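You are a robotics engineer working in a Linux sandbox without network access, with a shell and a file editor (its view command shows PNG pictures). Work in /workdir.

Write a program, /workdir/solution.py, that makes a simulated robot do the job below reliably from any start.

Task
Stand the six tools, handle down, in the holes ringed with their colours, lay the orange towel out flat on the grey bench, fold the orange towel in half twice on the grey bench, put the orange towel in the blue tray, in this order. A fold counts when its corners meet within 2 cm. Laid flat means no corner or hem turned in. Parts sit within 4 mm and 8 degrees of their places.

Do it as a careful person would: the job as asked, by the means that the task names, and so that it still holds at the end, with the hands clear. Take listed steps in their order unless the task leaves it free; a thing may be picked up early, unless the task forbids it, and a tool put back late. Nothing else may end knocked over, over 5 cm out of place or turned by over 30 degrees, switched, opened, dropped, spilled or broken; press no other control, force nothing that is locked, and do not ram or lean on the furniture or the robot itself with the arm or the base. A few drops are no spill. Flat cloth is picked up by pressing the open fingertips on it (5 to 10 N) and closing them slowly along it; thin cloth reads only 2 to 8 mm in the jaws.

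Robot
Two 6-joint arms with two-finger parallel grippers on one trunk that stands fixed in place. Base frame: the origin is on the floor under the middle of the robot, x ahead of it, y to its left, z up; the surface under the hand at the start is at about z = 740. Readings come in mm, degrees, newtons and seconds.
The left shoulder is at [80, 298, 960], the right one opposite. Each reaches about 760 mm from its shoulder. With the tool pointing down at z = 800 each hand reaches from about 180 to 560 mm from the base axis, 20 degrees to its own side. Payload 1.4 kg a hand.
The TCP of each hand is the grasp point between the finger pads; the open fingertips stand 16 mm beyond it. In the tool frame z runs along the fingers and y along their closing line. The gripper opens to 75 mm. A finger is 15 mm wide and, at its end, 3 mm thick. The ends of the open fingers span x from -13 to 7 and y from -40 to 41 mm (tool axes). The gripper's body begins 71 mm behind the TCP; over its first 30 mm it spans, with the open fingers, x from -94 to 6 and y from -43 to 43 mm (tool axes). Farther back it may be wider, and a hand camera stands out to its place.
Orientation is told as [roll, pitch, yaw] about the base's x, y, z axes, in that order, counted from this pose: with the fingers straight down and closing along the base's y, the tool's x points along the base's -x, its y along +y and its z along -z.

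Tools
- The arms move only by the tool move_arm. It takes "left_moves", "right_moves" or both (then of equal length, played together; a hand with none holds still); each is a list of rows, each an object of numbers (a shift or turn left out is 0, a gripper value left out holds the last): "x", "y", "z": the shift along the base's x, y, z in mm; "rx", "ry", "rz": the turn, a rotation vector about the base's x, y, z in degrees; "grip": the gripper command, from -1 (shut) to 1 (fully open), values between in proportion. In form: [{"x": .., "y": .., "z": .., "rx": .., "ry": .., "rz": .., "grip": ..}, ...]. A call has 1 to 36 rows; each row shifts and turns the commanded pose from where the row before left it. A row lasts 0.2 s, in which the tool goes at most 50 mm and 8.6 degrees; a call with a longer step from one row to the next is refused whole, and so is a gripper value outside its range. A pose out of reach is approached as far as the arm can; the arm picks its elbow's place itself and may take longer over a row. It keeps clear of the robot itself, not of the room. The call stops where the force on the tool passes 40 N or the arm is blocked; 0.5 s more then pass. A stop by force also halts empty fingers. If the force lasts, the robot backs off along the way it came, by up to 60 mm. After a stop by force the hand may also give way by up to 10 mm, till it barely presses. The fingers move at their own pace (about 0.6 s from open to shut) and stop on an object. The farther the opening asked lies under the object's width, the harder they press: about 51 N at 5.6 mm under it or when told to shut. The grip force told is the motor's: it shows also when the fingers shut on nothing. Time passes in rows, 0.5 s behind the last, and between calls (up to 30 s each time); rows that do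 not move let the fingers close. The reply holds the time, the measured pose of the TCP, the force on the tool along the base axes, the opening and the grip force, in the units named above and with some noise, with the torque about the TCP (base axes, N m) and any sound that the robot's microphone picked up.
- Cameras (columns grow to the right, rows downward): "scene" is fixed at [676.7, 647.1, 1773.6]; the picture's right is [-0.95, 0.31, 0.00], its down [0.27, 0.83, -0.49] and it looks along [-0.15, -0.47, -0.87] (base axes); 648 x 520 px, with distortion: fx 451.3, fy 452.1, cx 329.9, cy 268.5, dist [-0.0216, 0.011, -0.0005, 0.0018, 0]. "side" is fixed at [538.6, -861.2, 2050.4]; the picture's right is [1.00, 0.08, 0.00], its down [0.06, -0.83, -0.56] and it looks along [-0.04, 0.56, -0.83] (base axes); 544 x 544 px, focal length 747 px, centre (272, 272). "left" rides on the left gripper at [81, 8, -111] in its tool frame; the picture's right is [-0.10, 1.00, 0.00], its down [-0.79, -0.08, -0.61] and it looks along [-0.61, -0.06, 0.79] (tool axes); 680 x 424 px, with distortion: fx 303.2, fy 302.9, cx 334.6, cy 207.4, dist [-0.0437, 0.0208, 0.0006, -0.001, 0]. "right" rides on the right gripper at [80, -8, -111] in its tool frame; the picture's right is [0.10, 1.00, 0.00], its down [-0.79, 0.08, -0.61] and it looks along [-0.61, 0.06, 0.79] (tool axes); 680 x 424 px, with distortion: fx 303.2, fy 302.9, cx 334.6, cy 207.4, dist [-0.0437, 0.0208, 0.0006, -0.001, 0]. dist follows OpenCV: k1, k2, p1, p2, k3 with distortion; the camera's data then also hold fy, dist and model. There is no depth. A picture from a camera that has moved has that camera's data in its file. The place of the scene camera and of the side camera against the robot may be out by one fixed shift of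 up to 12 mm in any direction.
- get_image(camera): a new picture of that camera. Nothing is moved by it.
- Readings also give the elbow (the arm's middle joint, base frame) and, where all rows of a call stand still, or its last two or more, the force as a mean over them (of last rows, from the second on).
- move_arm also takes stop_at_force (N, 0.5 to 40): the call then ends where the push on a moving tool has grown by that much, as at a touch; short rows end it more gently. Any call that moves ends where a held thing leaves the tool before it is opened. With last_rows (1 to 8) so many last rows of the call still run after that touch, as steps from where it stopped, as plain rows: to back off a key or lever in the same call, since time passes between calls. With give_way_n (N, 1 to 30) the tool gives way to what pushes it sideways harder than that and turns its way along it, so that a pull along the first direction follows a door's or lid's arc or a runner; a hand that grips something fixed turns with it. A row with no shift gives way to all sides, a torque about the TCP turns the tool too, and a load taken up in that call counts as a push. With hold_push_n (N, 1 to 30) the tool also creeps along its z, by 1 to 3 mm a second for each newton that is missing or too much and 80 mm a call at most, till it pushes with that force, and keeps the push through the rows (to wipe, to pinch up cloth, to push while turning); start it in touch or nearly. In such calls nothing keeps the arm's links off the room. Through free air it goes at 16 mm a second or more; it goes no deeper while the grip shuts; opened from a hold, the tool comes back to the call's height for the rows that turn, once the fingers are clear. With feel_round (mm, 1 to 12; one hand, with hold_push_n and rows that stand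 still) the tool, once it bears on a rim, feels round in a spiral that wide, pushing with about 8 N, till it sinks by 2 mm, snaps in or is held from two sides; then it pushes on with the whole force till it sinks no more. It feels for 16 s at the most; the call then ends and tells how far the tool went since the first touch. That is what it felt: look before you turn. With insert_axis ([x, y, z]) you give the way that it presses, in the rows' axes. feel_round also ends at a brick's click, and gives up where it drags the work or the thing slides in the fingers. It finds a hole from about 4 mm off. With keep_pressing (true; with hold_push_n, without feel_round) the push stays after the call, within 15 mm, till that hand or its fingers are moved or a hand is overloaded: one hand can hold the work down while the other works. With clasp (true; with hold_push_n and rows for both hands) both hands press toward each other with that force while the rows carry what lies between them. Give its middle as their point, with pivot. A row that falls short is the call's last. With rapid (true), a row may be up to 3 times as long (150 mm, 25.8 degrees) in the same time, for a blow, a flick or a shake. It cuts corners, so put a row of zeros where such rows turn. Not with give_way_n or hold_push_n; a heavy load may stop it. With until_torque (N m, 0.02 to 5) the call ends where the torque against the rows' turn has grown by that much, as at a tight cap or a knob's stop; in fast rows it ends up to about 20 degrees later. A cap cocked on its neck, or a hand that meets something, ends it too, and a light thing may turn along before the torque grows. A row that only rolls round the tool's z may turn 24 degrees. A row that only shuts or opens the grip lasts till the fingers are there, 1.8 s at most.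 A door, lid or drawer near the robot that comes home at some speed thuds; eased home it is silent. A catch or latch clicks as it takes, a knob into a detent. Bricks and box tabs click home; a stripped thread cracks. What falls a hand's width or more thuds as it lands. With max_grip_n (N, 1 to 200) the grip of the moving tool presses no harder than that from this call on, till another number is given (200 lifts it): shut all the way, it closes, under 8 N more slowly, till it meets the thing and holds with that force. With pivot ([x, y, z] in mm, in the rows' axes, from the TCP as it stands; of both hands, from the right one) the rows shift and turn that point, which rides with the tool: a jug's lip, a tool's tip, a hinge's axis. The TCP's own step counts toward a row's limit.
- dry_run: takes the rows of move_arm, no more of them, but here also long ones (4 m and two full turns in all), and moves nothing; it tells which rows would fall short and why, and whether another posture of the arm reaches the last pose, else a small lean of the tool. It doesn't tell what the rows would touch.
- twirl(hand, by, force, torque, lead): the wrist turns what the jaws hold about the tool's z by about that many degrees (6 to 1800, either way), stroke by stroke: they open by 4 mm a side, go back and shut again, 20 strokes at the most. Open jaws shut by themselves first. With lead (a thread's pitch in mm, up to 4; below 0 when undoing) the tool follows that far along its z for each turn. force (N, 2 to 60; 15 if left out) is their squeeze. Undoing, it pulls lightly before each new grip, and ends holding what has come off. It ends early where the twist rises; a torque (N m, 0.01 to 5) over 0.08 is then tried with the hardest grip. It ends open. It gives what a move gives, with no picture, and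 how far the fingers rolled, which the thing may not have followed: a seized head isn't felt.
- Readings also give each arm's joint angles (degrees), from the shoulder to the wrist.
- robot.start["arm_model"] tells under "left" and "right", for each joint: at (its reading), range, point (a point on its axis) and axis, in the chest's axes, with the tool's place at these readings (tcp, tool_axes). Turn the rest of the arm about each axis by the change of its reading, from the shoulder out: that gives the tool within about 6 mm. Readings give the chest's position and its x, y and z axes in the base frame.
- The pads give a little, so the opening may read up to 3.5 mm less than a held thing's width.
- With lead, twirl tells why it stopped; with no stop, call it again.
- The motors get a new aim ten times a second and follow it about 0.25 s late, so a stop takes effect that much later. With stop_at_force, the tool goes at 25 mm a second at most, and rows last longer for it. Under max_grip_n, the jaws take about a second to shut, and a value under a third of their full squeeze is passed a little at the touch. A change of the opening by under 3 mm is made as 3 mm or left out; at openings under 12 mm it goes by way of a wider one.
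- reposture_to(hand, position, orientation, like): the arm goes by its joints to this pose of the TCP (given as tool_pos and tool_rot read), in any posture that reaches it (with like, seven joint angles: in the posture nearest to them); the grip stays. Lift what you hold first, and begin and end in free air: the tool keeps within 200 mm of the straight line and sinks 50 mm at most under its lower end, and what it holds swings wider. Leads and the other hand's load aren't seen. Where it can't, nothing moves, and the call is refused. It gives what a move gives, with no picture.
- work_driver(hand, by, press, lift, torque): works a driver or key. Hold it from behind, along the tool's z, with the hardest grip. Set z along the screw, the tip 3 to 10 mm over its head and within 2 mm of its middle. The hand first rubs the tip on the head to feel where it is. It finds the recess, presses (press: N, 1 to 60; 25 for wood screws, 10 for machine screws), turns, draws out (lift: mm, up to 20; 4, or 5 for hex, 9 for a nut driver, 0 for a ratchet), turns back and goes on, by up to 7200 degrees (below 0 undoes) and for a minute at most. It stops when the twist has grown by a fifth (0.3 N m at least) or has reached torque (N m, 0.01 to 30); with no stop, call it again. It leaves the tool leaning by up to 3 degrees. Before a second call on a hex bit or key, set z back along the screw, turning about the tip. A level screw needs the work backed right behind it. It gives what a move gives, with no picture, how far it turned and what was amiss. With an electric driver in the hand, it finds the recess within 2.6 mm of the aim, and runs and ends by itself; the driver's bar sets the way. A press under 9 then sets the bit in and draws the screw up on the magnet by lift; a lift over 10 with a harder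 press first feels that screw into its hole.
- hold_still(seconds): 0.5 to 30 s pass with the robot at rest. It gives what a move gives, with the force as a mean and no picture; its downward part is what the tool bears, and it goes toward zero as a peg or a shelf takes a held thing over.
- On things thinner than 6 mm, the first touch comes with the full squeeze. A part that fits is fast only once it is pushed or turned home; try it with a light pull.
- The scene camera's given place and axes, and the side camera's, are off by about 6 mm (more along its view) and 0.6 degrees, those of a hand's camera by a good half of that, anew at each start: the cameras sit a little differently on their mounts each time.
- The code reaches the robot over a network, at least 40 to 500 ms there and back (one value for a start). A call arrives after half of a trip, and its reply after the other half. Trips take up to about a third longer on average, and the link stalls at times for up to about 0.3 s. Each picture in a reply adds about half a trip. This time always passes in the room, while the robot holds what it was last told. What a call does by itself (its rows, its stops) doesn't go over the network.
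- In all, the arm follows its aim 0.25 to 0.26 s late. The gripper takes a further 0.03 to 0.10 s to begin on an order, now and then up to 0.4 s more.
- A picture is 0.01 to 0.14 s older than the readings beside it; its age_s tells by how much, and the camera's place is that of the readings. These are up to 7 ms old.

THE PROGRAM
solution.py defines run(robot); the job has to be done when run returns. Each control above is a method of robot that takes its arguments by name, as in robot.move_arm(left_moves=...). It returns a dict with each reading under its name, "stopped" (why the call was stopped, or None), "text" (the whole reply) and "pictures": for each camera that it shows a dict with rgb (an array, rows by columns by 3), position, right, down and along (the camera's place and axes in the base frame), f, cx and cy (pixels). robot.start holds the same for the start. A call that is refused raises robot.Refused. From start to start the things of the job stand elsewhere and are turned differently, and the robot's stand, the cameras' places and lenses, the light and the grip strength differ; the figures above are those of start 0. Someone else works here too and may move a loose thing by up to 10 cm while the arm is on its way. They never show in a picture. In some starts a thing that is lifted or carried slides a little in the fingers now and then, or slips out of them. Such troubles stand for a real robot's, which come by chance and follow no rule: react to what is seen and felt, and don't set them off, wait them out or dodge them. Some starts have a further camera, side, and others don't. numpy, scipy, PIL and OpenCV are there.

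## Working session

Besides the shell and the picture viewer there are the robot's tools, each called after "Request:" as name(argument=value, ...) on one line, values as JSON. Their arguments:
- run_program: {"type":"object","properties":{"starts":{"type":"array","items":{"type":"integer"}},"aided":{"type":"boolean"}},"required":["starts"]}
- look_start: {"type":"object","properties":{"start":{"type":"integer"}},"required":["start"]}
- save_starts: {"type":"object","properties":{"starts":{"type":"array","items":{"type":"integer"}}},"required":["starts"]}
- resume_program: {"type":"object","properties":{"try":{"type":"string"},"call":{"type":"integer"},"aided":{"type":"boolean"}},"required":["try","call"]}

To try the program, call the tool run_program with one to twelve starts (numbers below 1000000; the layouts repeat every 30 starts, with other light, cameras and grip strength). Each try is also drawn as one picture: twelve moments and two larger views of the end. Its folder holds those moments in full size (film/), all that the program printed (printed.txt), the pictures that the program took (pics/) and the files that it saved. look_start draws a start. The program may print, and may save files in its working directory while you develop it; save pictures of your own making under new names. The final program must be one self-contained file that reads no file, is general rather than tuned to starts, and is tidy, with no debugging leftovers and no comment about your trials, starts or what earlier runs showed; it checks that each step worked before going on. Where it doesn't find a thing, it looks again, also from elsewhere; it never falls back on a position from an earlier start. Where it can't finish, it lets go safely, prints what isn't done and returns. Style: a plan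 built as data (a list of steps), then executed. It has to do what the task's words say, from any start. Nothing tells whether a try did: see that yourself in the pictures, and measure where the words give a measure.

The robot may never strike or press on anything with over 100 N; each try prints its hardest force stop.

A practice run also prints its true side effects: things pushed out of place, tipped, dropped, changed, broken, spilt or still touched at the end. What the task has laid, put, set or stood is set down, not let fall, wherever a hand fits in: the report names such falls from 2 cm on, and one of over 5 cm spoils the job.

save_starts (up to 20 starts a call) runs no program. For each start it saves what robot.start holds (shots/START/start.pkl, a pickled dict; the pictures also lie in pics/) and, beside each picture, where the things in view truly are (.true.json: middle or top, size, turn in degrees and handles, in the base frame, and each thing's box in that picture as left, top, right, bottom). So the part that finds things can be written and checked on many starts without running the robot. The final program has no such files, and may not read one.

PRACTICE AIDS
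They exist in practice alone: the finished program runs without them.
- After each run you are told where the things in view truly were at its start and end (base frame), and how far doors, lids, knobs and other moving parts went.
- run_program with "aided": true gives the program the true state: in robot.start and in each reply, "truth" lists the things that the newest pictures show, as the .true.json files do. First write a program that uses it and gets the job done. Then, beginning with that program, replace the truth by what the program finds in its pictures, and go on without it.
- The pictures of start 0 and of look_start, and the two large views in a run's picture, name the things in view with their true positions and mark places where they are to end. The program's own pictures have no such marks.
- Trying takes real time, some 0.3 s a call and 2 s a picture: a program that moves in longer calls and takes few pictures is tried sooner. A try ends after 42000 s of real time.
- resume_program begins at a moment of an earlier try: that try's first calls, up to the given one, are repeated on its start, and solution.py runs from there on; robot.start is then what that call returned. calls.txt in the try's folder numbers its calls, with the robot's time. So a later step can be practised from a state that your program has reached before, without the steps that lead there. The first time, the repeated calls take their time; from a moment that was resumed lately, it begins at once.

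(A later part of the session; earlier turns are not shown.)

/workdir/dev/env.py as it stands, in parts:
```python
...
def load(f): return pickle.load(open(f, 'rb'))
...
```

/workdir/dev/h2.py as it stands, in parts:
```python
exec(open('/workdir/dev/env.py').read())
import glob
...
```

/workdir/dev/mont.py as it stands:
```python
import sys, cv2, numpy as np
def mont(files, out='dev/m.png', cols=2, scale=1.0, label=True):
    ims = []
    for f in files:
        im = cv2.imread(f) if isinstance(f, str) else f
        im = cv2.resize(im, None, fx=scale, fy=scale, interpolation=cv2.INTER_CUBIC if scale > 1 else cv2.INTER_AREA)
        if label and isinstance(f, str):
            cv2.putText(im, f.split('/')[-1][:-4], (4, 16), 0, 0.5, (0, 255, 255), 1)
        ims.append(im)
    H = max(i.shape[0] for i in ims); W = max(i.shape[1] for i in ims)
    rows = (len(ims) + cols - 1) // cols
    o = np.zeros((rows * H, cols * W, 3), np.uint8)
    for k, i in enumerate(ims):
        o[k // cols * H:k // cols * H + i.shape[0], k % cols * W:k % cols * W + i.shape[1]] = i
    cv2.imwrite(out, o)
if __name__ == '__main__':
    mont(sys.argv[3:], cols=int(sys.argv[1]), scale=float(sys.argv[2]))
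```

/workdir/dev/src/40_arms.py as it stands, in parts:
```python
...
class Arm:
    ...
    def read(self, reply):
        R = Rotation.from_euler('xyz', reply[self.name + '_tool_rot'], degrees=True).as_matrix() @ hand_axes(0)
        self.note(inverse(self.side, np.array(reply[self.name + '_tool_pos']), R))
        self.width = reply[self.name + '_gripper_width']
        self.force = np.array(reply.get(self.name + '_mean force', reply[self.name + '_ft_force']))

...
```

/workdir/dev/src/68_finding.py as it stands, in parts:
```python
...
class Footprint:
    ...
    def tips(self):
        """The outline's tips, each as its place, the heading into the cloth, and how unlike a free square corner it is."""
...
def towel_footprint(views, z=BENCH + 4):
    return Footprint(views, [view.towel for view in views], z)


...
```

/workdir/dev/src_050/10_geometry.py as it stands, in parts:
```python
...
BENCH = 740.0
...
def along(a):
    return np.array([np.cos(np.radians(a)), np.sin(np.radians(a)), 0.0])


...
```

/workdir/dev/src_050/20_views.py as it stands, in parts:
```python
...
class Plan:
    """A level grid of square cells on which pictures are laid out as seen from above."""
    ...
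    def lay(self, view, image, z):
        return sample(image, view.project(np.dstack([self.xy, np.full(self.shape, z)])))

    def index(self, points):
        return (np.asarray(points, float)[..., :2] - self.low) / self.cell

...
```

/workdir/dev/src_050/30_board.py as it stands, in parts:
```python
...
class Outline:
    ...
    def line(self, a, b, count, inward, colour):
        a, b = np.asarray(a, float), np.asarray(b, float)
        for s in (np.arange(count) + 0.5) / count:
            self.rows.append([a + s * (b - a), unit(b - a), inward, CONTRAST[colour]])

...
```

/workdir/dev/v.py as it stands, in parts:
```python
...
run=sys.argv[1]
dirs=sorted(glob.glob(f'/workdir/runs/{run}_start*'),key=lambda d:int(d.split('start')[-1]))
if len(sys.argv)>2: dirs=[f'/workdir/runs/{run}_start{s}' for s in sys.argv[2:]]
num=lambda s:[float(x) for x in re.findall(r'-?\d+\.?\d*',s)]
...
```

View /workdir/dev/m.png

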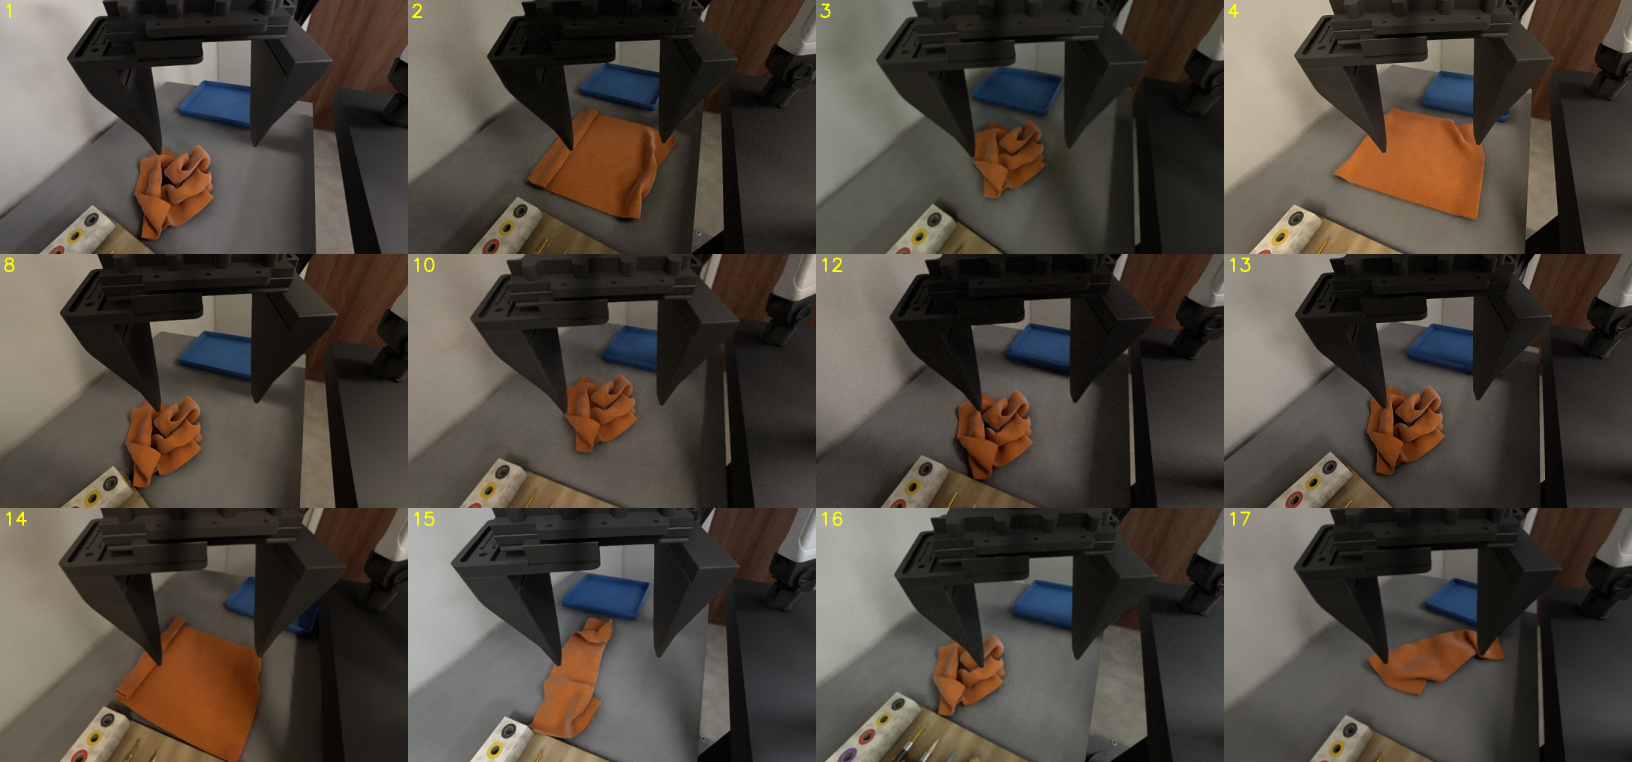

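```bash
cd /workdir; cat dev/env.py; sed -n 1,112p dev/src/20_views.py; ls runs/051_start2 | head -60
```

```text
import glob, sys
sys.path.insert(0, '/workdir/dev')
for _f in sorted(glob.glob('/workdir/dev/src/[0-9]*.py')) + ['/workdir/dev/devlib.py']:
    exec(compile(open(_f).read(), _f, 'exec'))
ALIAS()
from mont import mont
def LOG(*a): print(*[round(float(x), 2) if isinstance(x, (float, np.floating)) else x for x in a])
def SAVE(name, image): pass
def DUMP(name, thing): pass
def load(f): return pickle.load(open(f, 'rb'))
import json
def picture_of(f):
    p = json.load(open(f[:-4] + '.json')); p['rgb'] = cv2.imread(f)[..., ::-1].copy(); return p
class Replay:
    "gives the pictures of a run in their order"
    def __init__(self, run):
        self.start = load('/workdir/shots/%s/start.pkl' % run.split('start')[1])
        self.files = [f for f in sorted(glob.glob('/workdir/runs/%s/pics/*.png' % run)) if not os.path.basename(f).startswith('000')]
    def get_image(self, camera):
        f = self.files.pop(0); assert camera in os.path.basename(f), (f, camera)
        return {'pictures': {camera: picture_of(f)}}
def survey_views(run, n=14):
    r = Replay(run); rig = Rig(r); views = []
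    while len(views) < n:
        name = os.path.basename(r.files[0])[:-4].split('_')[-1]
        if name == 'right' and len(views) > 4 and views[-1].name == 'left': break
        views.append(rig.look(name))
    return rig, views
class Fake:
    "a robot that goes exactly where it is told"
    Refused = Exception
    def __init__(self, scene): self.scene = scene
def fake(scene):
    rig = scene.rig
    def play(aims, grips=None, rest=0, **k):
        for a in aims:
            a.aim = aims[a][-1]; a.q = a.aim.copy()
            if grips and a in grips: a.width = max(grips[a][-1], 4)
        return True
    rig.play = play
    for a in rig.arms.values(): a.aims = lambda track: track


# ---------------------------------------------------------------- pictures

def camera_pose(picture):
    u, _, v = np.linalg.svd(np.column_stack([picture['right'], picture['down'], picture['along']]))
    return np.array(picture['position'], float), u @ v


def sample(image, uv):
    """Image values at pixel places; whole numbers are the pixels' corners."""
    uv = np.clip(uv, -1e4, 1e4).astype(np.float32) - 0.5
    return cv2.remap(image, uv[..., 0], uv[..., 1], cv2.INTER_LINEAR)


class View:
    """A picture, with the best known pose of its camera."""

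    def __init__(self, name, picture, pose):
        self.name, self.rgb, self.pose = name, picture['rgb'], pose
        self.focal = np.array([picture['f'], picture.get('fy', picture['f'])])
        self.centre = np.array([picture['cx'], picture['cy']])
        self.dist = np.array(picture.get('dist', np.zeros(5)), float)
        self.lab = cv2.cvtColor(self.rgb.astype(np.float32) / 255, cv2.COLOR_RGB2Lab)
        self.free = np.ones(self.rgb.shape[:2], np.float32)

    def project(self, points, pose=None):
        C, R = pose or self.pose
        local = (np.asarray(points, float) - C) @ R
        depth = np.maximum(local[..., 2], 1e-3)
        x, y = local[..., 0] / depth, local[..., 1] / depth
        k1, k2, p1, p2, k3 = self.dist
        r2 = np.minimum(x * x + y * y, 4)
        s = 1 + r2 * (k1 + r2 * (k2 + r2 * k3))
        bent = np.stack([x * s + 2 * p1 * x * y + p2 * (r2 + 2 * x * x), y * s + p1 * (r2 + 2 * y * y) + 2 * p2 * x * y], -1)
        return bent * self.focal + self.centre

    def rays(self, uv):
        uv = np.asarray(uv, float)
        xy = cv2.undistortPoints(((uv - self.centre) / self.focal).reshape(-1, 1, 2), np.eye(3), self.dist).reshape(uv.shape)
        return unit(np.concatenate([xy, np.ones_like(xy[..., :1])], -1)) @ self.pose[1].T

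    def on_level(self, uv, z):
        d = self.rays(uv)
        return self.pose[0] + d * (z - self.pose[0][2]) / np.minimum(d[..., 2:], -1e-3)

    def hide(self, parts):
        """Marks what lies behind these convex parts as not to be read."""
        for part in parts:
            if ((part - self.pose[0]) @ self.pose[1][:, 2]).min() > 5:
                cv2.fillConvexPoly(self.free, cv2.convexHull(np.round(np.clip(self.project(part), -4000, 4000)).astype(np.int32)), 0)

    def sees(self, points, pose=None):
        return sample(self.free, self.project(points, pose)[None])[0] > 0.99

    def edges(self, points, tangents, reach, pose=None, signs=None):
        """Seeks the picture's edge across each model edge; signs give the expected Lab step along the normal."""
        uv = self.project(points, pose)
        tangent = unit(self.project(points + 0.5 * tangents, pose) - uv)
        normal = tangent[:, ::-1] * [1, -1]
        s = np.arange(-reach - 2, reach + 2.01, 0.5)
        lines = uv[:, None] + s[:, None] * normal[:, None]
        profile = sum(sample(self.lab, lines + k * tangent[:, None]) for k in (-1, 0, 1)) / 3
        slope = 2 * gaussian_filter1d(profile, 1.4, axis=1, order=1)
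        strength = length(slope * [0.6, 1, 1]) if signs is None else np.einsum('nsc,nc->ns', slope, signs)
        usable = sample(self.free, lines) > 0.99
        usable[:, 3:-3] &= usable[:, :-6] & usable[:, 6:]
        peaks = (strength[:, 1:-1] >= strength[:, :-2]) & (strength[:, 1:-1] >= strength[:, 2:]) & usable[:, 1:-1]
        merit = np.where(peaks, strength[:, 1:-1] * np.exp(-0.5 * (s[1:-1] / reach) ** 2), 0)[:, 3:-3]
        i, k = np.arange(len(uv)), merit.argmax(1) + 4
        a, b, c = strength[i, k - 1], strength[i, k], strength[i, k + 1]
        shift = s[k] + 0.25 * (a - c) / np.minimum(a - 2 * b + c, -1e-6)
        found = (merit.max(1) > 0) & (b > 1.5) & usable[:, len(s) // 2]
        return uv + shift[:, None] * normal, normal, found


class Plan:
    """A level grid of square cells on which pictures are laid out as seen from above."""

    def __init__(self, low, high, cell):
        self.low, self.cell = np.array(low[:2], float), cell
        self.shape = tuple(np.ceil((np.array(high[:2]) - self.low) / cell).astype(int) + 1)
        self.xy = self.low + cell * np.stack(np.indices(self.shape), -1)

    def lay(self, view, image, z):
        return sample(image, view.project(np.dstack([self.xy, np.full(self.shape, z)])))

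    def index(self, points):
        return (np.asarray(points, float)[..., :2] - self.low) / self.cell

    def read(self, grid, points):
        ij = self.index(points)
        return sample(grid.astype(np.float32), ij[..., ::-1].reshape(-1, ij.shape[-2] if ij.ndim > 1 else 1, 2) + 0.5).reshape(ij.shape[:-1])

    def fill(self, polygon):
        grid = np.zeros(self.shape, np.uint8)
        cv2.fillPoly(grid, [np.round(self.index(polygon)[:, ::-1] * 16).astype(np.int32)], 1, shift=4)
        return grid > 0


# Hue, its tolerance, and the least saturation of each colour.
HUES = {'red': (2, 10, 0.45), 'yellow': (47, 8, 0.62), 'green': (135, 40, 0.3), 'blue': (212, 22, 0.35),
        'purple': (275, 32, 0.28), 'orange': (20, 11, 0.5)}


def colour_mask(view, colour):
    hsv = cv2.cvtColor(cv2.GaussianBlur(view.rgb, (0, 0), 0.7).astype(np.float32) / 255, cv2.COLOR_RGB2HSV)
    if colour == 'black':
        level = np.percentile(hsv[..., 2], 70)
        return (hsv[..., 2] < 0.42 * level) * (hsv[..., 1] * hsv[..., 2] < 0.09) * view.free
    hue, tolerance, saturation = HUES[colour]
    return ((abs(wrap(hsv[..., 0] - hue)) < tolerance) & (hsv[..., 1] > saturation) & (hsv[..., 2] > 0.1)) * view.free
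calls.txt
cp_29.pkl
d001_over.pkl
d002_tip.pkl
d003_trail.pkl
d004_tip.pkl
d005_tips.pkl
d006_tip.pkl
d007_away1.pkl
d008_away0.pkl
d009_over.pkl
d010_tip.pkl
d011_tip.pkl
d012_away1.pkl
d013_away0.pkl
d014_over.pkl
d015_tip.pkl
d016_trail.pkl
d017_tip.pkl
d018_tips.pkl
d019_tip.pkl
d020_away1.pkl
d021_away0.pkl
d022_after.pkl
film
film.png
log.txt
pics
printed.txt
solution.py
```

```bash
cd /workdir; cat > dev/top.py <<'EOF'
exec(open('/workdir/dev/env.py').read())
# usage: top.py run tag[<prev] cam cols scale [starts...]  rectified views of all dumps with this tag (that follow a dump whose tag starts with prev)
import glob
run,tag,cam,cols,scale=sys.argv[1:6]
prev=''
if '<' in tag: tag,prev=tag.split('<')
dirs=sorted(glob.glob(f'/workdir/runs/{run}_start*'),key=lambda d:int(d.split('start')[-1]))
if len(sys.argv)>6: dirs=[f'/workdir/runs/{run}_start{s}' for s in sys.argv[6:]]
ims=[]
lo,hi=eval(os.environ.get('BOX','(190,-270),(730,230)'))
for d in dirs:
    fs=sorted(glob.glob(d+'/d[0-9]*.pkl'))
    for k,f in enumerate(fs):
        t=os.path.basename(f)[5:-4]
        if not any(t==x or (x.endswith('*') and t.startswith(x[:-1])) for x in tag.split(',')) or (prev and not os.path.basename(fs[k-1])[5:].startswith(prev)): continue
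        vs=load(f)
        plan=Plan(lo,hi,1.0)
        for v in [v for v in vs if v.name in cam.split(',') or cam=='any']:
            im=plan.lay(v,v.rgb[...,::-1].copy(),BENCH+4)
            m=plan.lay(v,v.towel.astype(np.float32),BENCH+4)>0.5
            if m.any(): im=np.clip(im*(200/np.percentile(im[m][:,2],80)),0,255).astype(np.uint8)
            if os.environ.get('TIPS'):
                for tip in towel_footprint(vs).tips():
                    p=plan.index(tip.point)[::-1].astype(int); q=plan.index(tip.point+30*along(tip.inward))[::-1].astype(int)
                    cv2.circle(im,tuple(p.tolist()),5,(0,255,0) if tip.flaw<0.22 else (0,255,255) if tip.flaw<0.4 else (0,0,255),2); cv2.line(im,tuple(p.tolist()),tuple(q.tolist()),(0,255,0),1)
            im=np.ascontiguousarray(im[::-1,::-1])
            cv2.putText(im,'%s %s %s'%(d.split('start')[-1],os.path.basename(f)[1:-4],v.name[0]),(5,28),0,0.9,(0,255,255),2)
            ims.append(im)
a,b=eval(os.environ.get('RANGE','0,999'))
print(len(ims))
mont(ims[a:b],'/workdir/dev/m.png',int(cols),float(scale))
EOF
TIPS=1 python3 dev/top.py 051 'over,after<away' left 6 0.6
```

```text
28
```

View /workdir/dev/m.png

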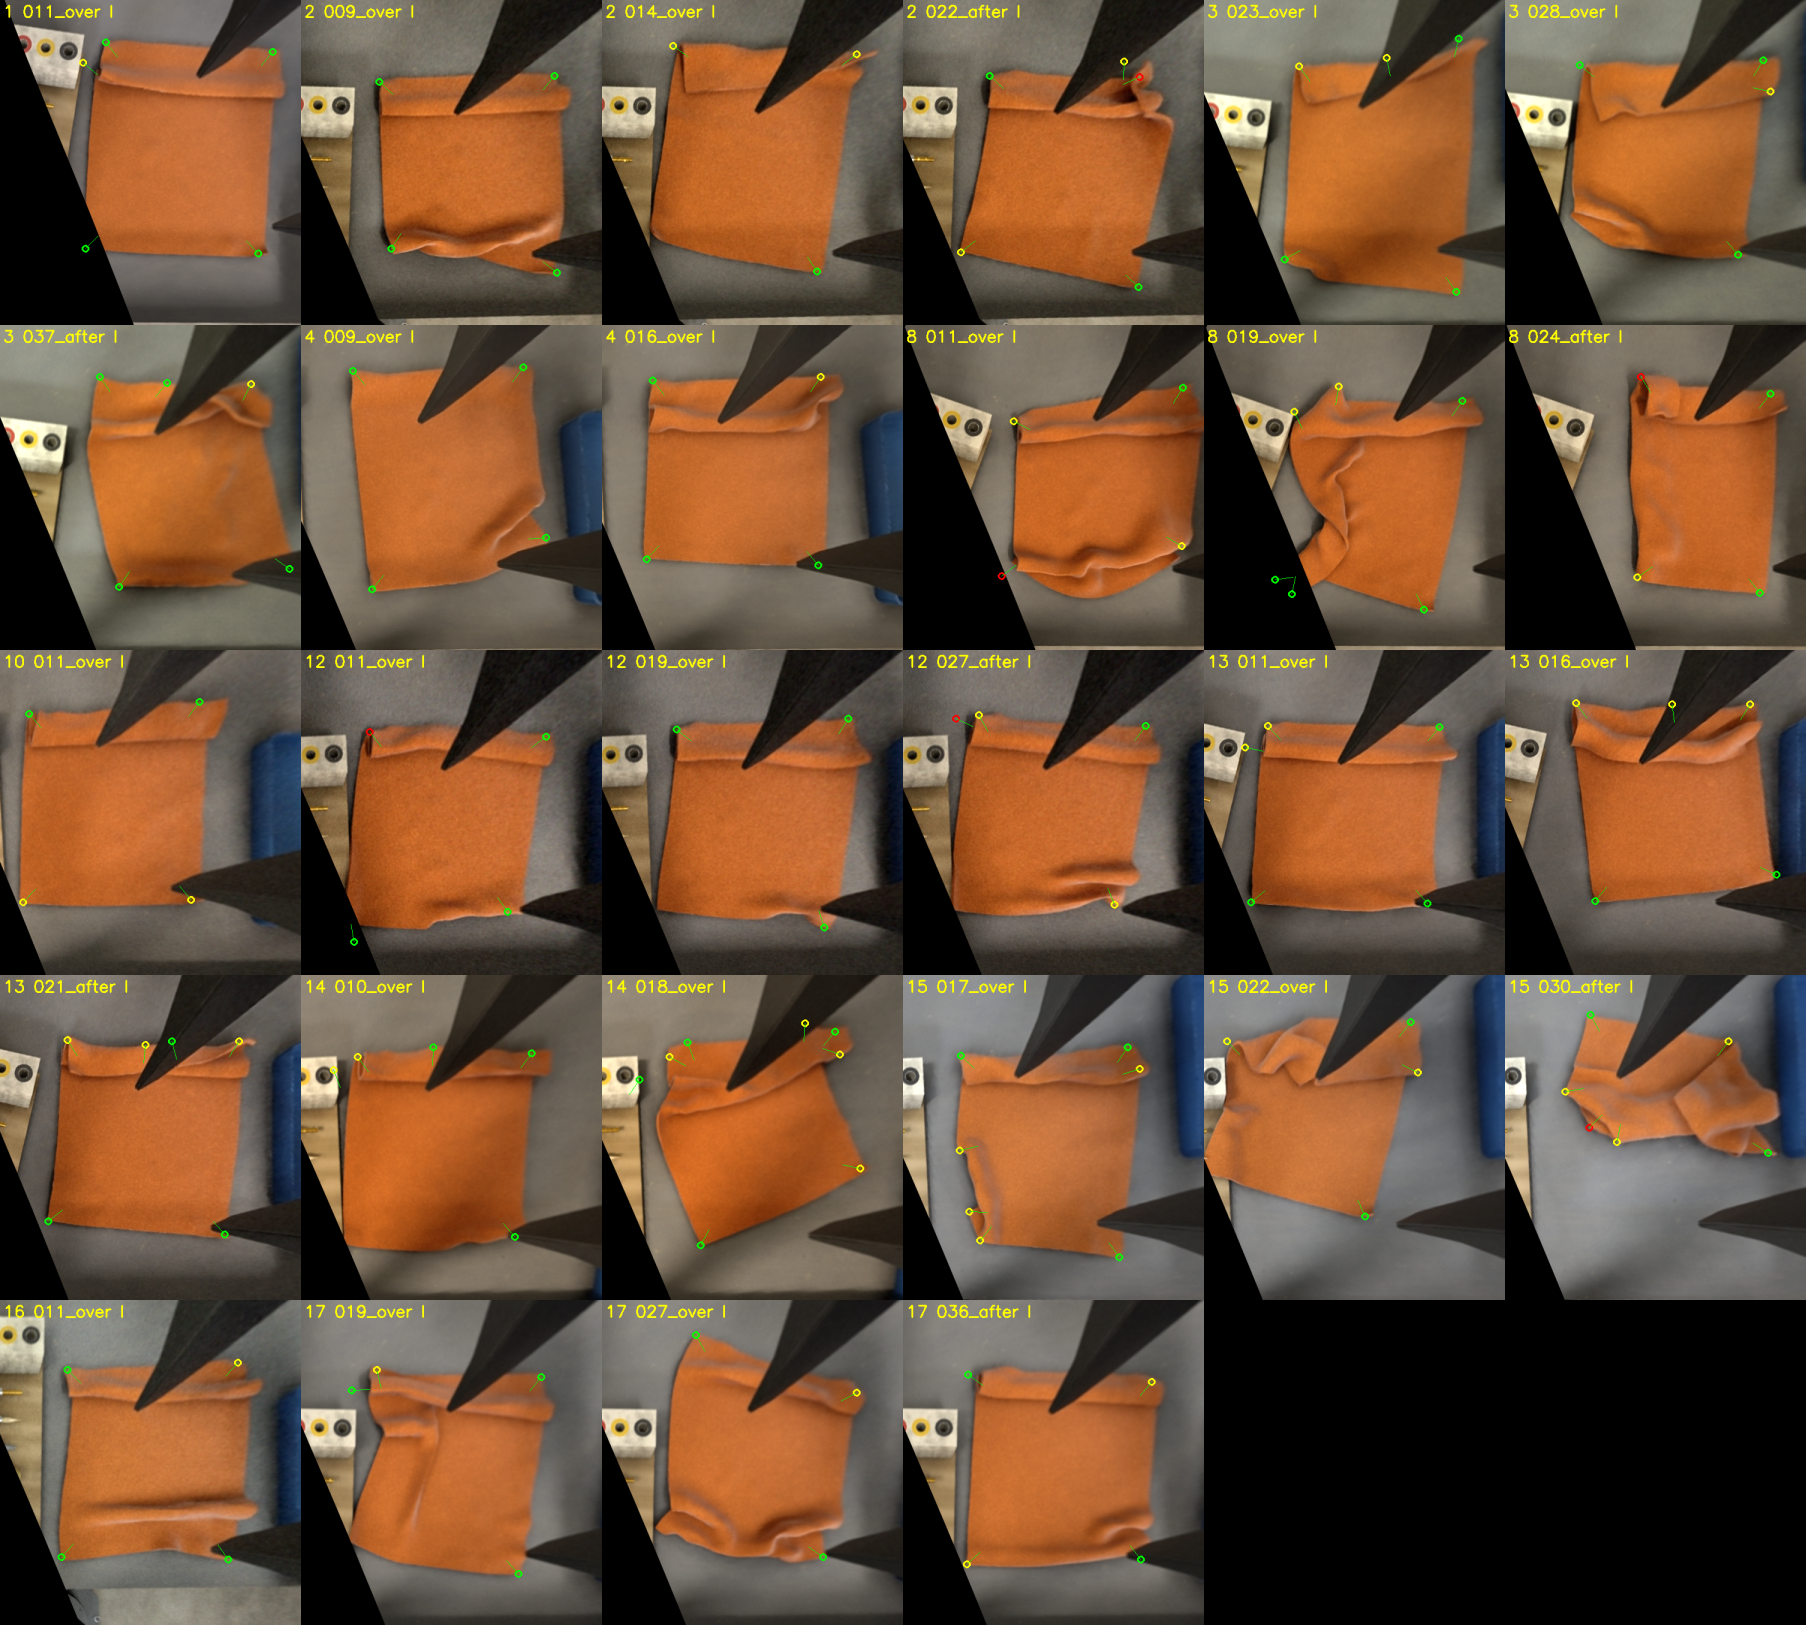

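```bash
cd /workdir; grep -n -A22 "^def lay_near\|^def lay_far\|^def trail" dev/src_050/74_flatten.py | grep -v LOG | head -90; echo ------; cat dev/chain.py | head -70
```

```text
21:def trail(scene, arm):
22-    """Lets the towel hang from one hand and trails it on the bench; returns its end."""
23-    side, inward = arm.side, -40 * arm.side
24-    draw(scene, {arm: [((220, 0, 280), inward), ((310, -70 * side, 485), inward)]}, speed=170, rest=7)
25-    draw(scene, {arm: [((255, -23 * side, 468), inward), ((25, 170 * side, 210), inward)]}, speed=BRISK, rest=0)
26-    views = overview(scene, [scene.rig.other(arm)])
27-    DUMP('trail', views)
28-    end = towel_footprint(views).end_toward(inward)
30-    return end
31-
32-
33-def take_diagonal(scene, footprint):
34-    """Ends with opposite corners in the two hands. A towel that hangs short is taken anew by its end, which is a corner."""
35-    arm, tip = first_tip(scene, footprint)
36-    for _ in range(4):
37-        take_tip(scene, arm, tip)
38-        tip = trail(scene, arm)
39-        if length((tip.point - tips_of(arm.pose))[:2]) > 300:
40-            return take_tip(scene, scene.rig.other(arm), tip)
41-        put_down(scene)
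42-        footprint = towel_footprint(overview(scene, scene.rig.arms.values()))
43-        arm, tip = scene.rig.right, footprint.end_toward(tip.inward + 180, tip.point)
------
import numpy as np
# 2D chain; paths: (M, rows+1, 2) hand positions at 0.2 s rows
def simulate(paths, L, c, mu, drag, swing, phase, omega, tail=0.9, N=15, dt=0.0016, film=None):
    M=len(paths); f=np.float32
    seg=(L/N).astype(f); s=np.arange(N+1)[:,None]/N
    shape=(s**1.25)*swing
    x=(paths[:,0,0]+shape*np.cos(phase)).astype(f); z=(paths[:,0,1]-s*L).astype(f); z=np.maximum(z,3)
    vx=(shape*6.1*np.sin(phase)).astype(f); vz=np.zeros_like(vx)
    h=paths[:,0].T.astype(f).copy(); hv=np.zeros_like(h)
    kb=np.minimum(9810*c**3/seg**4,0.08/dt**2).astype(f); kd=f(12.0)
    T=(paths.shape[1]-1)*0.2
    w=np.ones((N+1,1),f); w[0]=0; w[-1]=1.3
    touch=np.full(M,np.nan); tilt=np.full(M,np.nan); far=np.zeros(M)
    for k in range(int((T+tail)/dt)):
        t=min(k*dt/0.2,paths.shape[1]-1-1e-6); i=int(t); aim=(paths[:,i]+(t-i)*(paths[:,i+1]-paths[:,i])).T
        hv+=dt*(omega**2*(aim-h)-1.6*omega*hv); h+=dt*hv
        for p,v,g in ((x,vx,0),(z,vz,-9810)):
            b=kb*(p[:-2]-2*p[1:-1]+p[2:])+kd*(v[:-2]-2*v[1:-1]+v[2:])
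            a=-drag*v+g; a[:-2]-=b; a[1:-1]+=2*b; a[2:]-=b
            v+=dt*a
        ox,oz=x,z; x=x+dt*vx; z=z+dt*vz; x[0],z[0]=h
        for it in range(2):
            for o in (0,1):
                A,B=slice(o,N,2),slice(o+1,N+1,2)
                dx,dz=x[B]-x[A],z[B]-z[A]; e=(1-seg/np.sqrt(dx*dx+dz*dz))/(w[A]+w[B]); dx*=e; dz*=e
                x[A]+=w[A]*dx; z[A]+=w[A]*dz; x[B]-=w[B]*dx; z[B]-=w[B]*dz
        pen=np.maximum(3-z,0); z+=pen; lim=mu*pen; x-=np.clip(x-ox,-lim,lim)
        vx=(x-ox)/dt; vz=(z-oz)/dt
        if k%5==0:
            new=np.isnan(touch)&(z[-3:].min(0)<3.5)
            touch[new]=x[-1][new]; tilt[new]=np.degrees(np.arctan2(x[-1]-x[-3],z[-3]-z[-1]))[new]; far=np.maximum(far,x.max(0))
        if film is not None and k%62==0: film.append((x.copy(),z.copy()))
    return x,z,touch,tilt,far
def sample(n,r):
    return dict(L=r.uniform(365,395,n),c=r.uniform(14,26,n),mu=r.uniform(.5,1.1,n),drag=r.uniform(.1,.8,n).astype(np.float32),swing=r.uniform(0,30,n),phase=r.uniform(0,6.28,n),omega=r.uniform(8,14,n).astype(np.float32))
def rows(way,speed):
    way=np.array(way,float); d=np.append(0,np.cumsum(np.linalg.norm(np.diff(way,axis=0),axis=1))); n=int(np.ceil(d[-1]/speed/.2)); u=np.linspace(0,d[-1],n+1)
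    return np.stack([np.interp(u,d,way[:,k]) for k in (0,1)],1)
def pad(ps):
    n=max(len(p) for p in ps); return np.array([np.vstack([p]+[p[-1:]]*(n-len(p))) for p in ps])
def trial(ps,n=60,seed=0,sign=1,**over):
    P=sample(n,np.random.default_rng(seed)); P.update({k:P[k]*0+v if np.isscalar(v) else P[k]*v[0]+v[1] for k,v in over.items()}); K=len(ps)
    x,z,touch,tilt,far=simulate(np.repeat(pad(ps),n,0),**{k:np.tile(v,K) for k,v in P.items()})
    tuck=(sign*np.diff(x[-4:],axis=0)<5).any(0); slack=np.tile(P['L'],K)-sign*(x[-1]-x[0])
    return [a.reshape(K,n) for a in (tuck,slack,touch,tilt,far,x[-1])]
def report(names,ps,**k):
    for name,(tuck,slack,touch,tilt,far,end) in zip(names,zip(*trial(ps,**k))):
        q=lambda a:np.nanpercentile(a,[5,50,95]).round().astype(int).tolist()
        print(name,'tuck %.2f'%tuck.mean(),'slack',q(slack),'touch',q(touch),'tilt',q(tilt),'far',q(far),'end',q(end))
if __name__=='__main__':
    import time; t=time.time()
    T={0:[(450,410),(380,396)],1:[(275,415),(395,415)],2:[(340,415),(425,415)]}
    report(T,[np.vstack([rows(w+[(83,50)],240),[(83,50)]*3,rows([(83,50),(33,10)],80)]) for w in T.values()])
    print(time.time()-t)
```

```bash
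cd /workdir; cat dev/src/10_geometry.py | sed -n 60,149p; grep -n "class Scene" -A62 dev/src/50_survey.py
```

```text
def wrap(a, period=360.0):
    return (a + period / 2) % period - period / 2


def at_height(p, z):
    return np.array([p[0], p[1], z], float)


def hand_axes(yaw, lean=0.0, roll=0.0):
    """Tool axes with the fingers down, leaning toward the heading yaw and rolled to its left."""
    return rz(yaw) @ rx(roll) @ ry(180 - lean)


def nudged(pose, x):
    """A pose shifted by x[:3] and turned about its own origin by x[3:6]."""
    return pose[0] + x[:3], turn(x[3:6]) @ pose[1]


def chain(a, b):
    """The pose b, given in the frame a, as seen from outside that frame."""
    return a[0] + a[1] @ b[0], a[1] @ b[1]


def undo(pose):
    return -pose[1].T @ pose[0], pose[1].T


def raised(pose, height):
    return pose[0] + height * UP, pose[1]


def swing_onto(a, b):
    """The least turn that takes the direction a to b."""
    return turn(unit(np.cross(a, b)) * np.degrees(np.arctan2(length(np.cross(a, b)), np.dot(a, b))))


# ---------------------------------------------------------------- arm kinematics
# Joints, counted alike on both sides: swing, shoulder, elbow, wrist pitch, wrist yaw, wrist roll.

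SIDES = {'left': 1, 'right': -1}
UPPER_ARM, FOREARM, WRIST_LINK, SHOULDER_OUT, ELBOW_BEND = 264.0, 252.2, 74.0, 20.0, 13.76
WRIST_TO_TCP = np.array([43.97, 0.0, 166.3])


def arm_base(side):
    return np.array([60.0, 300.0 * side, 960.0])


def arm_chain(side, q):
    """Shoulder, elbow, wrist pitch joint, wrist centre, and the tool's axes."""
    pitch = q[1] + q[2] + q[3]
    a = np.radians([90, q[1], q[1] + q[2] - ELBOW_BEND, pitch])
    links = np.array([SHOULDER_OUT, UPPER_ARM, FOREARM, WRIST_LINK])
    points = arm_base(side) + np.outer(np.cumsum(links * np.sin(a)), along(q[0])) + np.outer(np.cumsum(links * np.cos(a)), UP)
    return points, rz(q[0]) @ ry(pitch) @ rx(q[4]) @ rz(q[5])


def forward(side, q):
    points, R = arm_chain(side, q)
    return points[3] + R @ WRIST_TO_TCP, R


def inverse(side, p, R):
    w = p - R @ WRIST_TO_TCP - arm_base(side)
    swing = heading(w)
    M = rz(-swing) @ R
    pitch = np.degrees(np.arctan2(M[0, 2], M[2, 2])) % 360
    yaw = np.degrees(np.arcsin(np.clip(-M[1, 2], -1, 1)))
    roll = np.degrees(np.arctan2(M[1, 0], M[1, 1]))
    out = np.hypot(w[0], w[1]) - SHOULDER_OUT - WRIST_LINK * np.sin(np.radians(pitch))
    up = w[2] - WRIST_LINK * np.cos(np.radians(pitch))
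    bend = np.arccos(np.clip((out ** 2 + up ** 2 - UPPER_ARM ** 2 - FOREARM ** 2) / (2 * UPPER_ARM * FOREARM), -1, 1))
    shoulder = np.degrees(np.arctan2(out, up) - np.arctan2(FOREARM * np.sin(bend), UPPER_ARM + FOREARM * np.cos(bend)))
    elbow = np.degrees(bend) + ELBOW_BEND
    return np.array([swing, shoulder, elbow, pitch - shoulder - elbow, yaw, roll])


def slack(q):
    """Degrees left to the nearest joint limit, or to a nearly stretched elbow."""
    return min(q[1] + 60, 112 - q[1], q[2] - 24, 170 - q[2], 88 - abs(q[3]), 88 - abs(q[4]), 118 - abs(q[5]))


def jacobian(side, q):
    """Shift (mm) and turn (degrees) of the tool for one degree at each joint."""
    points, R = arm_chain(side, q)
    tcp = points[3] + R @ WRIST_TO_TCP
    across = along(q[0] + 90)
    axes = np.array([UP, across, across, across, R @ rz(-q[5])[:, 0], R[:, 2]])
    pivots = np.array([arm_base(side), *points, points[3]])
    return np.vstack([np.radians(np.cross(axes, tcp - pivots)).T, axes.T])
118:class Scene:
119-    """The robot and all that is known about the bench."""
120-
121-    def __init__(self, robot):
122-        self.rig = Rig(robot)
123-        self.board = self.stand = self.tray = None
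124-        self.workplace = np.array([260.0, 0.0])  # the middle of the flat towel's near hem
125-        self.tray_moved = np.zeros(3)  # the shift and turn that the robot has given the tray
126-        self.towel = None  # its corners, while it lies flat or folded
127-        self.holds = {}  # for each hand with cloth, its axes while the cloth runs from it along the base's x
128-
129-    def gap(self, points, but=None):
130-        """How far each point is from the rigid things on the bench."""
131-        return np.min([self.board.gap(points, but)] + [thing.gap(points) for thing in (self.stand, self.tray) if thing and thing is not but], axis=0)
132-
133-    def clearance(self, points, but=None):
134-        """The least distance of these points from the bench and the rigid things on it."""
135-        return min(points[:, 2].min() - BENCH, self.gap(points, but).min())
136-
137-    def room(self, arm, pose, opening, other=None, but=None):
138-        """The least distance of an arm from the things, the robot and the other arm; the fingertips may touch the bench."""
139-        centres, radii = body_of(arm.side, pose, opening)
140-        gaps = np.minimum(self.gap(centres, but), box_gap(centres, *PLATFORM))
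141-        behind_tips = (centres - pose[0]) @ pose[1][:, 2] < -20
142-        room = min((gaps - radii).min(), centres[behind_tips, 2].min() - BENCH)
143-        if other is not None:
144-            others, sizes = body_of(-arm.side, other, 45)
145-            room = min(room, (cdist(centres, others) - radii[:, None] - sizes).min() - 6)
146-        return room
147-
148-
149-# ---------------------------------------------------------------- finding the board and calibrating on it
150-
151-def viewing_pose(arm, target, distance, yaw, roll=0.0):
152-    """A hand pose that shows the target in the free upper half of the picture, as nearly from above as the arm allows."""
153-    for lean in range(0, 70, 4):
154-        R = hand_axes(yaw, lean, roll)
155-        pose = target - distance * R @ unit([-0.43, 0, 0.9]) - R @ arm.mount()[0], R
156-        if arm.slack(pose) > 6 and pose[0][0] > 200 and pose[0][2] > BENCH + 120:
157-            return pose
158-    return None
159-
160-
161-def sight_board(view, board, stand):
162-    """The camera's pose against the untouched board from this picture alone, with its information matrix, or None."""
163-    marks = {c: np.array([end + s * axis for s in np.linspace(8, HANDLE_LENGTH - 8, 8)] + [stand.hole(c) + 10 * along(a) for a in range(0, 360, 60)])
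164-             for c, (end, axis) in board.lying.items() if c != 'black'}
165-    pose = align_colours(view, chain(undo(board.pose), view.pose), marks)
166-    for spread, reaches in (((10.0, 1.5), (8, 5, 3) if view.name in SIDES else (4, 3)), ((30.0, 4.0), (3, 2))):
167-        pose, information, agree, share = fit_camera(view, pose, np.repeat(spread, 3), lambda eye: np.hstack([board.edges(eye), stand.edges(eye)]), reaches)
168-    LOG('  sight', view.name, agree, share)
169-    return (pose, information) if agree > 70 and share > 0.7 else None
170-
171-
172-def calibrate(rig, place, sightings, fingertips):
173-    """Fits the board's place, the arms' errors and the fixed cameras to all sightings of the board at once."""
174-    names = list(rig.arms) + list(rig.fixed)
175-    spreads = [ARM_ERROR_SPREAD if name in rig.arms else np.repeat([6.0, 0.5], 3) for name in names]
176-    cuts = np.cumsum([3] + [len(s) for s in spreads])[:-1]
177-    floor = np.diag(np.repeat([0.7, 0.15], 3) ** 2)
178-    weights = [np.linalg.cholesky(np.linalg.inv(3 * np.linalg.inv(information) + floor)).T for _, _, information in sightings]
179-
180-    def misfit(x):
```

```bash
cd /workdir; python3 dev/top.py 051 'toward*' scene 6 0.55
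```

```text
15
```

View /workdir/dev/m.png

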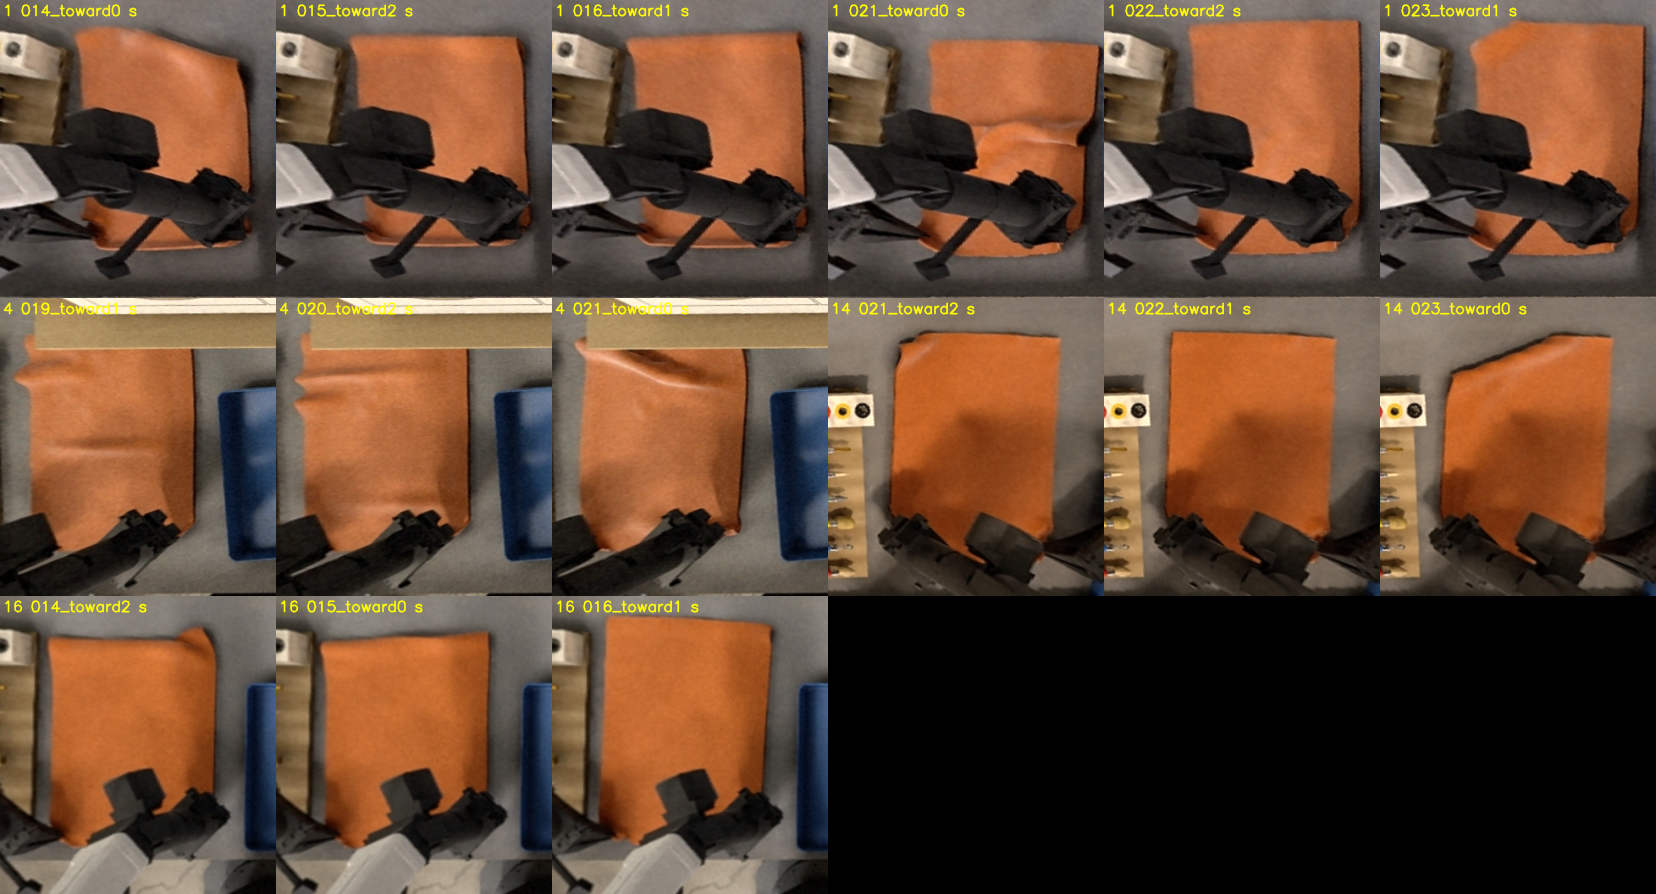

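```bash
cd /workdir; grep -n "DONE" runs/051_start16/log.txt | cut -c1-300; awk '/ DONE/{f=1} f' runs/051_start16/log.txt | cut -c1-260 | head -40; ls runs/051_start16 | grep "^d0" | tail -8
```

```text
123: 320.6 #146 DONE lay the towel flat open 1.0 top 751.0 pairs [298. 510. 412. 409. 495. 281.] by height [[0, 0, 743], [-19, -297, 743], [-428, -277, 743], [-412, 4, 750]] tray ([416.0, -352.0, 755.0], -91.0)
142: 378.3 #169 NOT DONE fold the towel in half open 0.48 top 770.0 pairs [296. 305.  27.  15. 271. 280.] by height [[0, 0, 743], [289, -66, 743], [27, 4, 765], [300, -56, 770]] tray ([416.0, -352.0, 755.0], -91.0)
 320.6 #146 DONE lay the towel flat open 1.0 top 751.0 pairs [298. 510. 412. 409. 495. 281.] by height [[0, 0, 743], [-19, -297, 743], [-428, -277, 743], [-412, 4, 750]] tray ([416.0, -352.0, 755.0], -91.0)
 320.6 #146 checkpoint lay the towel flat
 320.6 #146 STEP fold the towel in half
 320.6 #146    travel 70 0 35.33 53.33
 330.4 #148   sight left [[1.0, -2.0], [-0.0, -3.0], [-8.0, -5.0], [10.0, -1.0]] [288. 256.  72. 240.] 0.94 42.1 34.7
 330.4 #149   sight right [[6.0, 2.0], [-1.0, -0.0], [4.0, 7.0], [2.0, 4.0]] [104. 336.   0.   0.] 1.0 1.34 23.72
 338.6 #154   low [-1.3  1.2  3.6] [ 0.9 -0.5  2.8] [-3.   0.1  0.6] [-0.5  0.1  4.6]
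 342.2 #155   shut [7.2 0.5 2.3] [-0.7  0.6 10.8] 4.4 [6.8 2.5 1.5] [-3.  -1.1  6.1] 4.0 | [[667,131,743],[664,-165,743],[288,-152,743],[303,122,767]] 0.94
 342.2 #155    carry {'l': '-92/5/49/72 -91/5/31/62 -90/5/11/63 -90/18/14/108 -91/34/9/131 -60/40/18/55 -30/38/14/46 -1/37/14/61', 'r': '-91/19/6/56 -91/5/8/62 -90/5/11/63 -89/18/15/108 -88/34/14/131 -59/33/7/53 -30/50/34/36 -1/60/28/61'}
 352.7 #157    carry {'l': '-1/33/7/60 -1/36/13/65 -1/36/15/71', 'r': '-2/63/32/59 -1/60/6/64 -1/67/30/70'}
 357.0 #158   hang | [[269,63,759],[558,33,761],[551,68,1135],[289,88,1155]] 0.1
 357.0 #158    carry {'l': '0/32/16/66 -1/29/16/51 0/21/17/11 0/21/29/8 0/14/18/8', 'r': '-1/58/28/63 -1/52/25/50 0/36/11/11 0/28/25/9 0/20/27/8'}
 362.7 #160   apex left 4.2 [[605.0, 46.0], [295.0, 73.0]] [[36.0, -18.0], [20.0, 9.0]] [ 16.  96. 304. 120.] 0.86 lack [2.5 0.9] creased 32.0 | [[293,47,743],[585,6,746],[556,-159,922],[293,-153,927]] 0.54
 362.7 #161   apex right 3.8 [[595.0, 45.0], [297.0, 68.0]] [[25.0, -4.0], [23.0, 18.0]] [ 16. 104.  80.   0.] 0.72 lack [1.  0.9] creased 0.0 | [[293,47,743],[585,6,746],[556,-159,922],[293,-153,927]] 0.54
 362.7 #161    carry {'l': '-5/13/24/16 -4/5/34/16 -5/12/58/15', 'r': '-4/20/12/16 -4/20/8/16 -5/27/23/13'}
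 368.4 #162   down [-3.2 -3.6 14.9] 4.2 [-0.3 -3.6 15.8] 3.8 | [[293,48,743],[585,11,749],[589,-11,771],[322,36,775]] 0.47
 370.2 #163    carry {'l': '-5/13/53/17 -5/13/52/17', 'r': '-5/43/49/17 -5/43/42/17'}
 373.4 #164    travel 70 0 3.74 21.74
 378.3 #169   slab [[295, 89], [280, -100], [580, -139], [603, 41]] [302. 190. 312. 182.] 0.89 lack [ 2.2 10.6  1.2 12.2] creased 0.0 | [[296,76,743],[585,10,743],[596,20,770],[323,80,765]] 0.48
 378.3 #169 NOT DONE fold the towel in half open 0.48 top 770.0 pairs [296. 305.  27.  15. 271. 280.] by height [[0, 0, 743], [289, -66, 743], [27, 4, 765], [300, -56, 770]] tray ([416.0, -352.0, 755.0], -91.0)
 378.3 #169 LEFT ['fold the towel in half', 'fold the towel in half again', 'put the towel in the tray', 'put the tray back']
d015_toward0.pkl
d016_toward1.pkl
d017_after.pkl
d018_hover.pkl
d019_hover.pkl
d020_apex.pkl
d021_apex.pkl
d022_after.pkl
```

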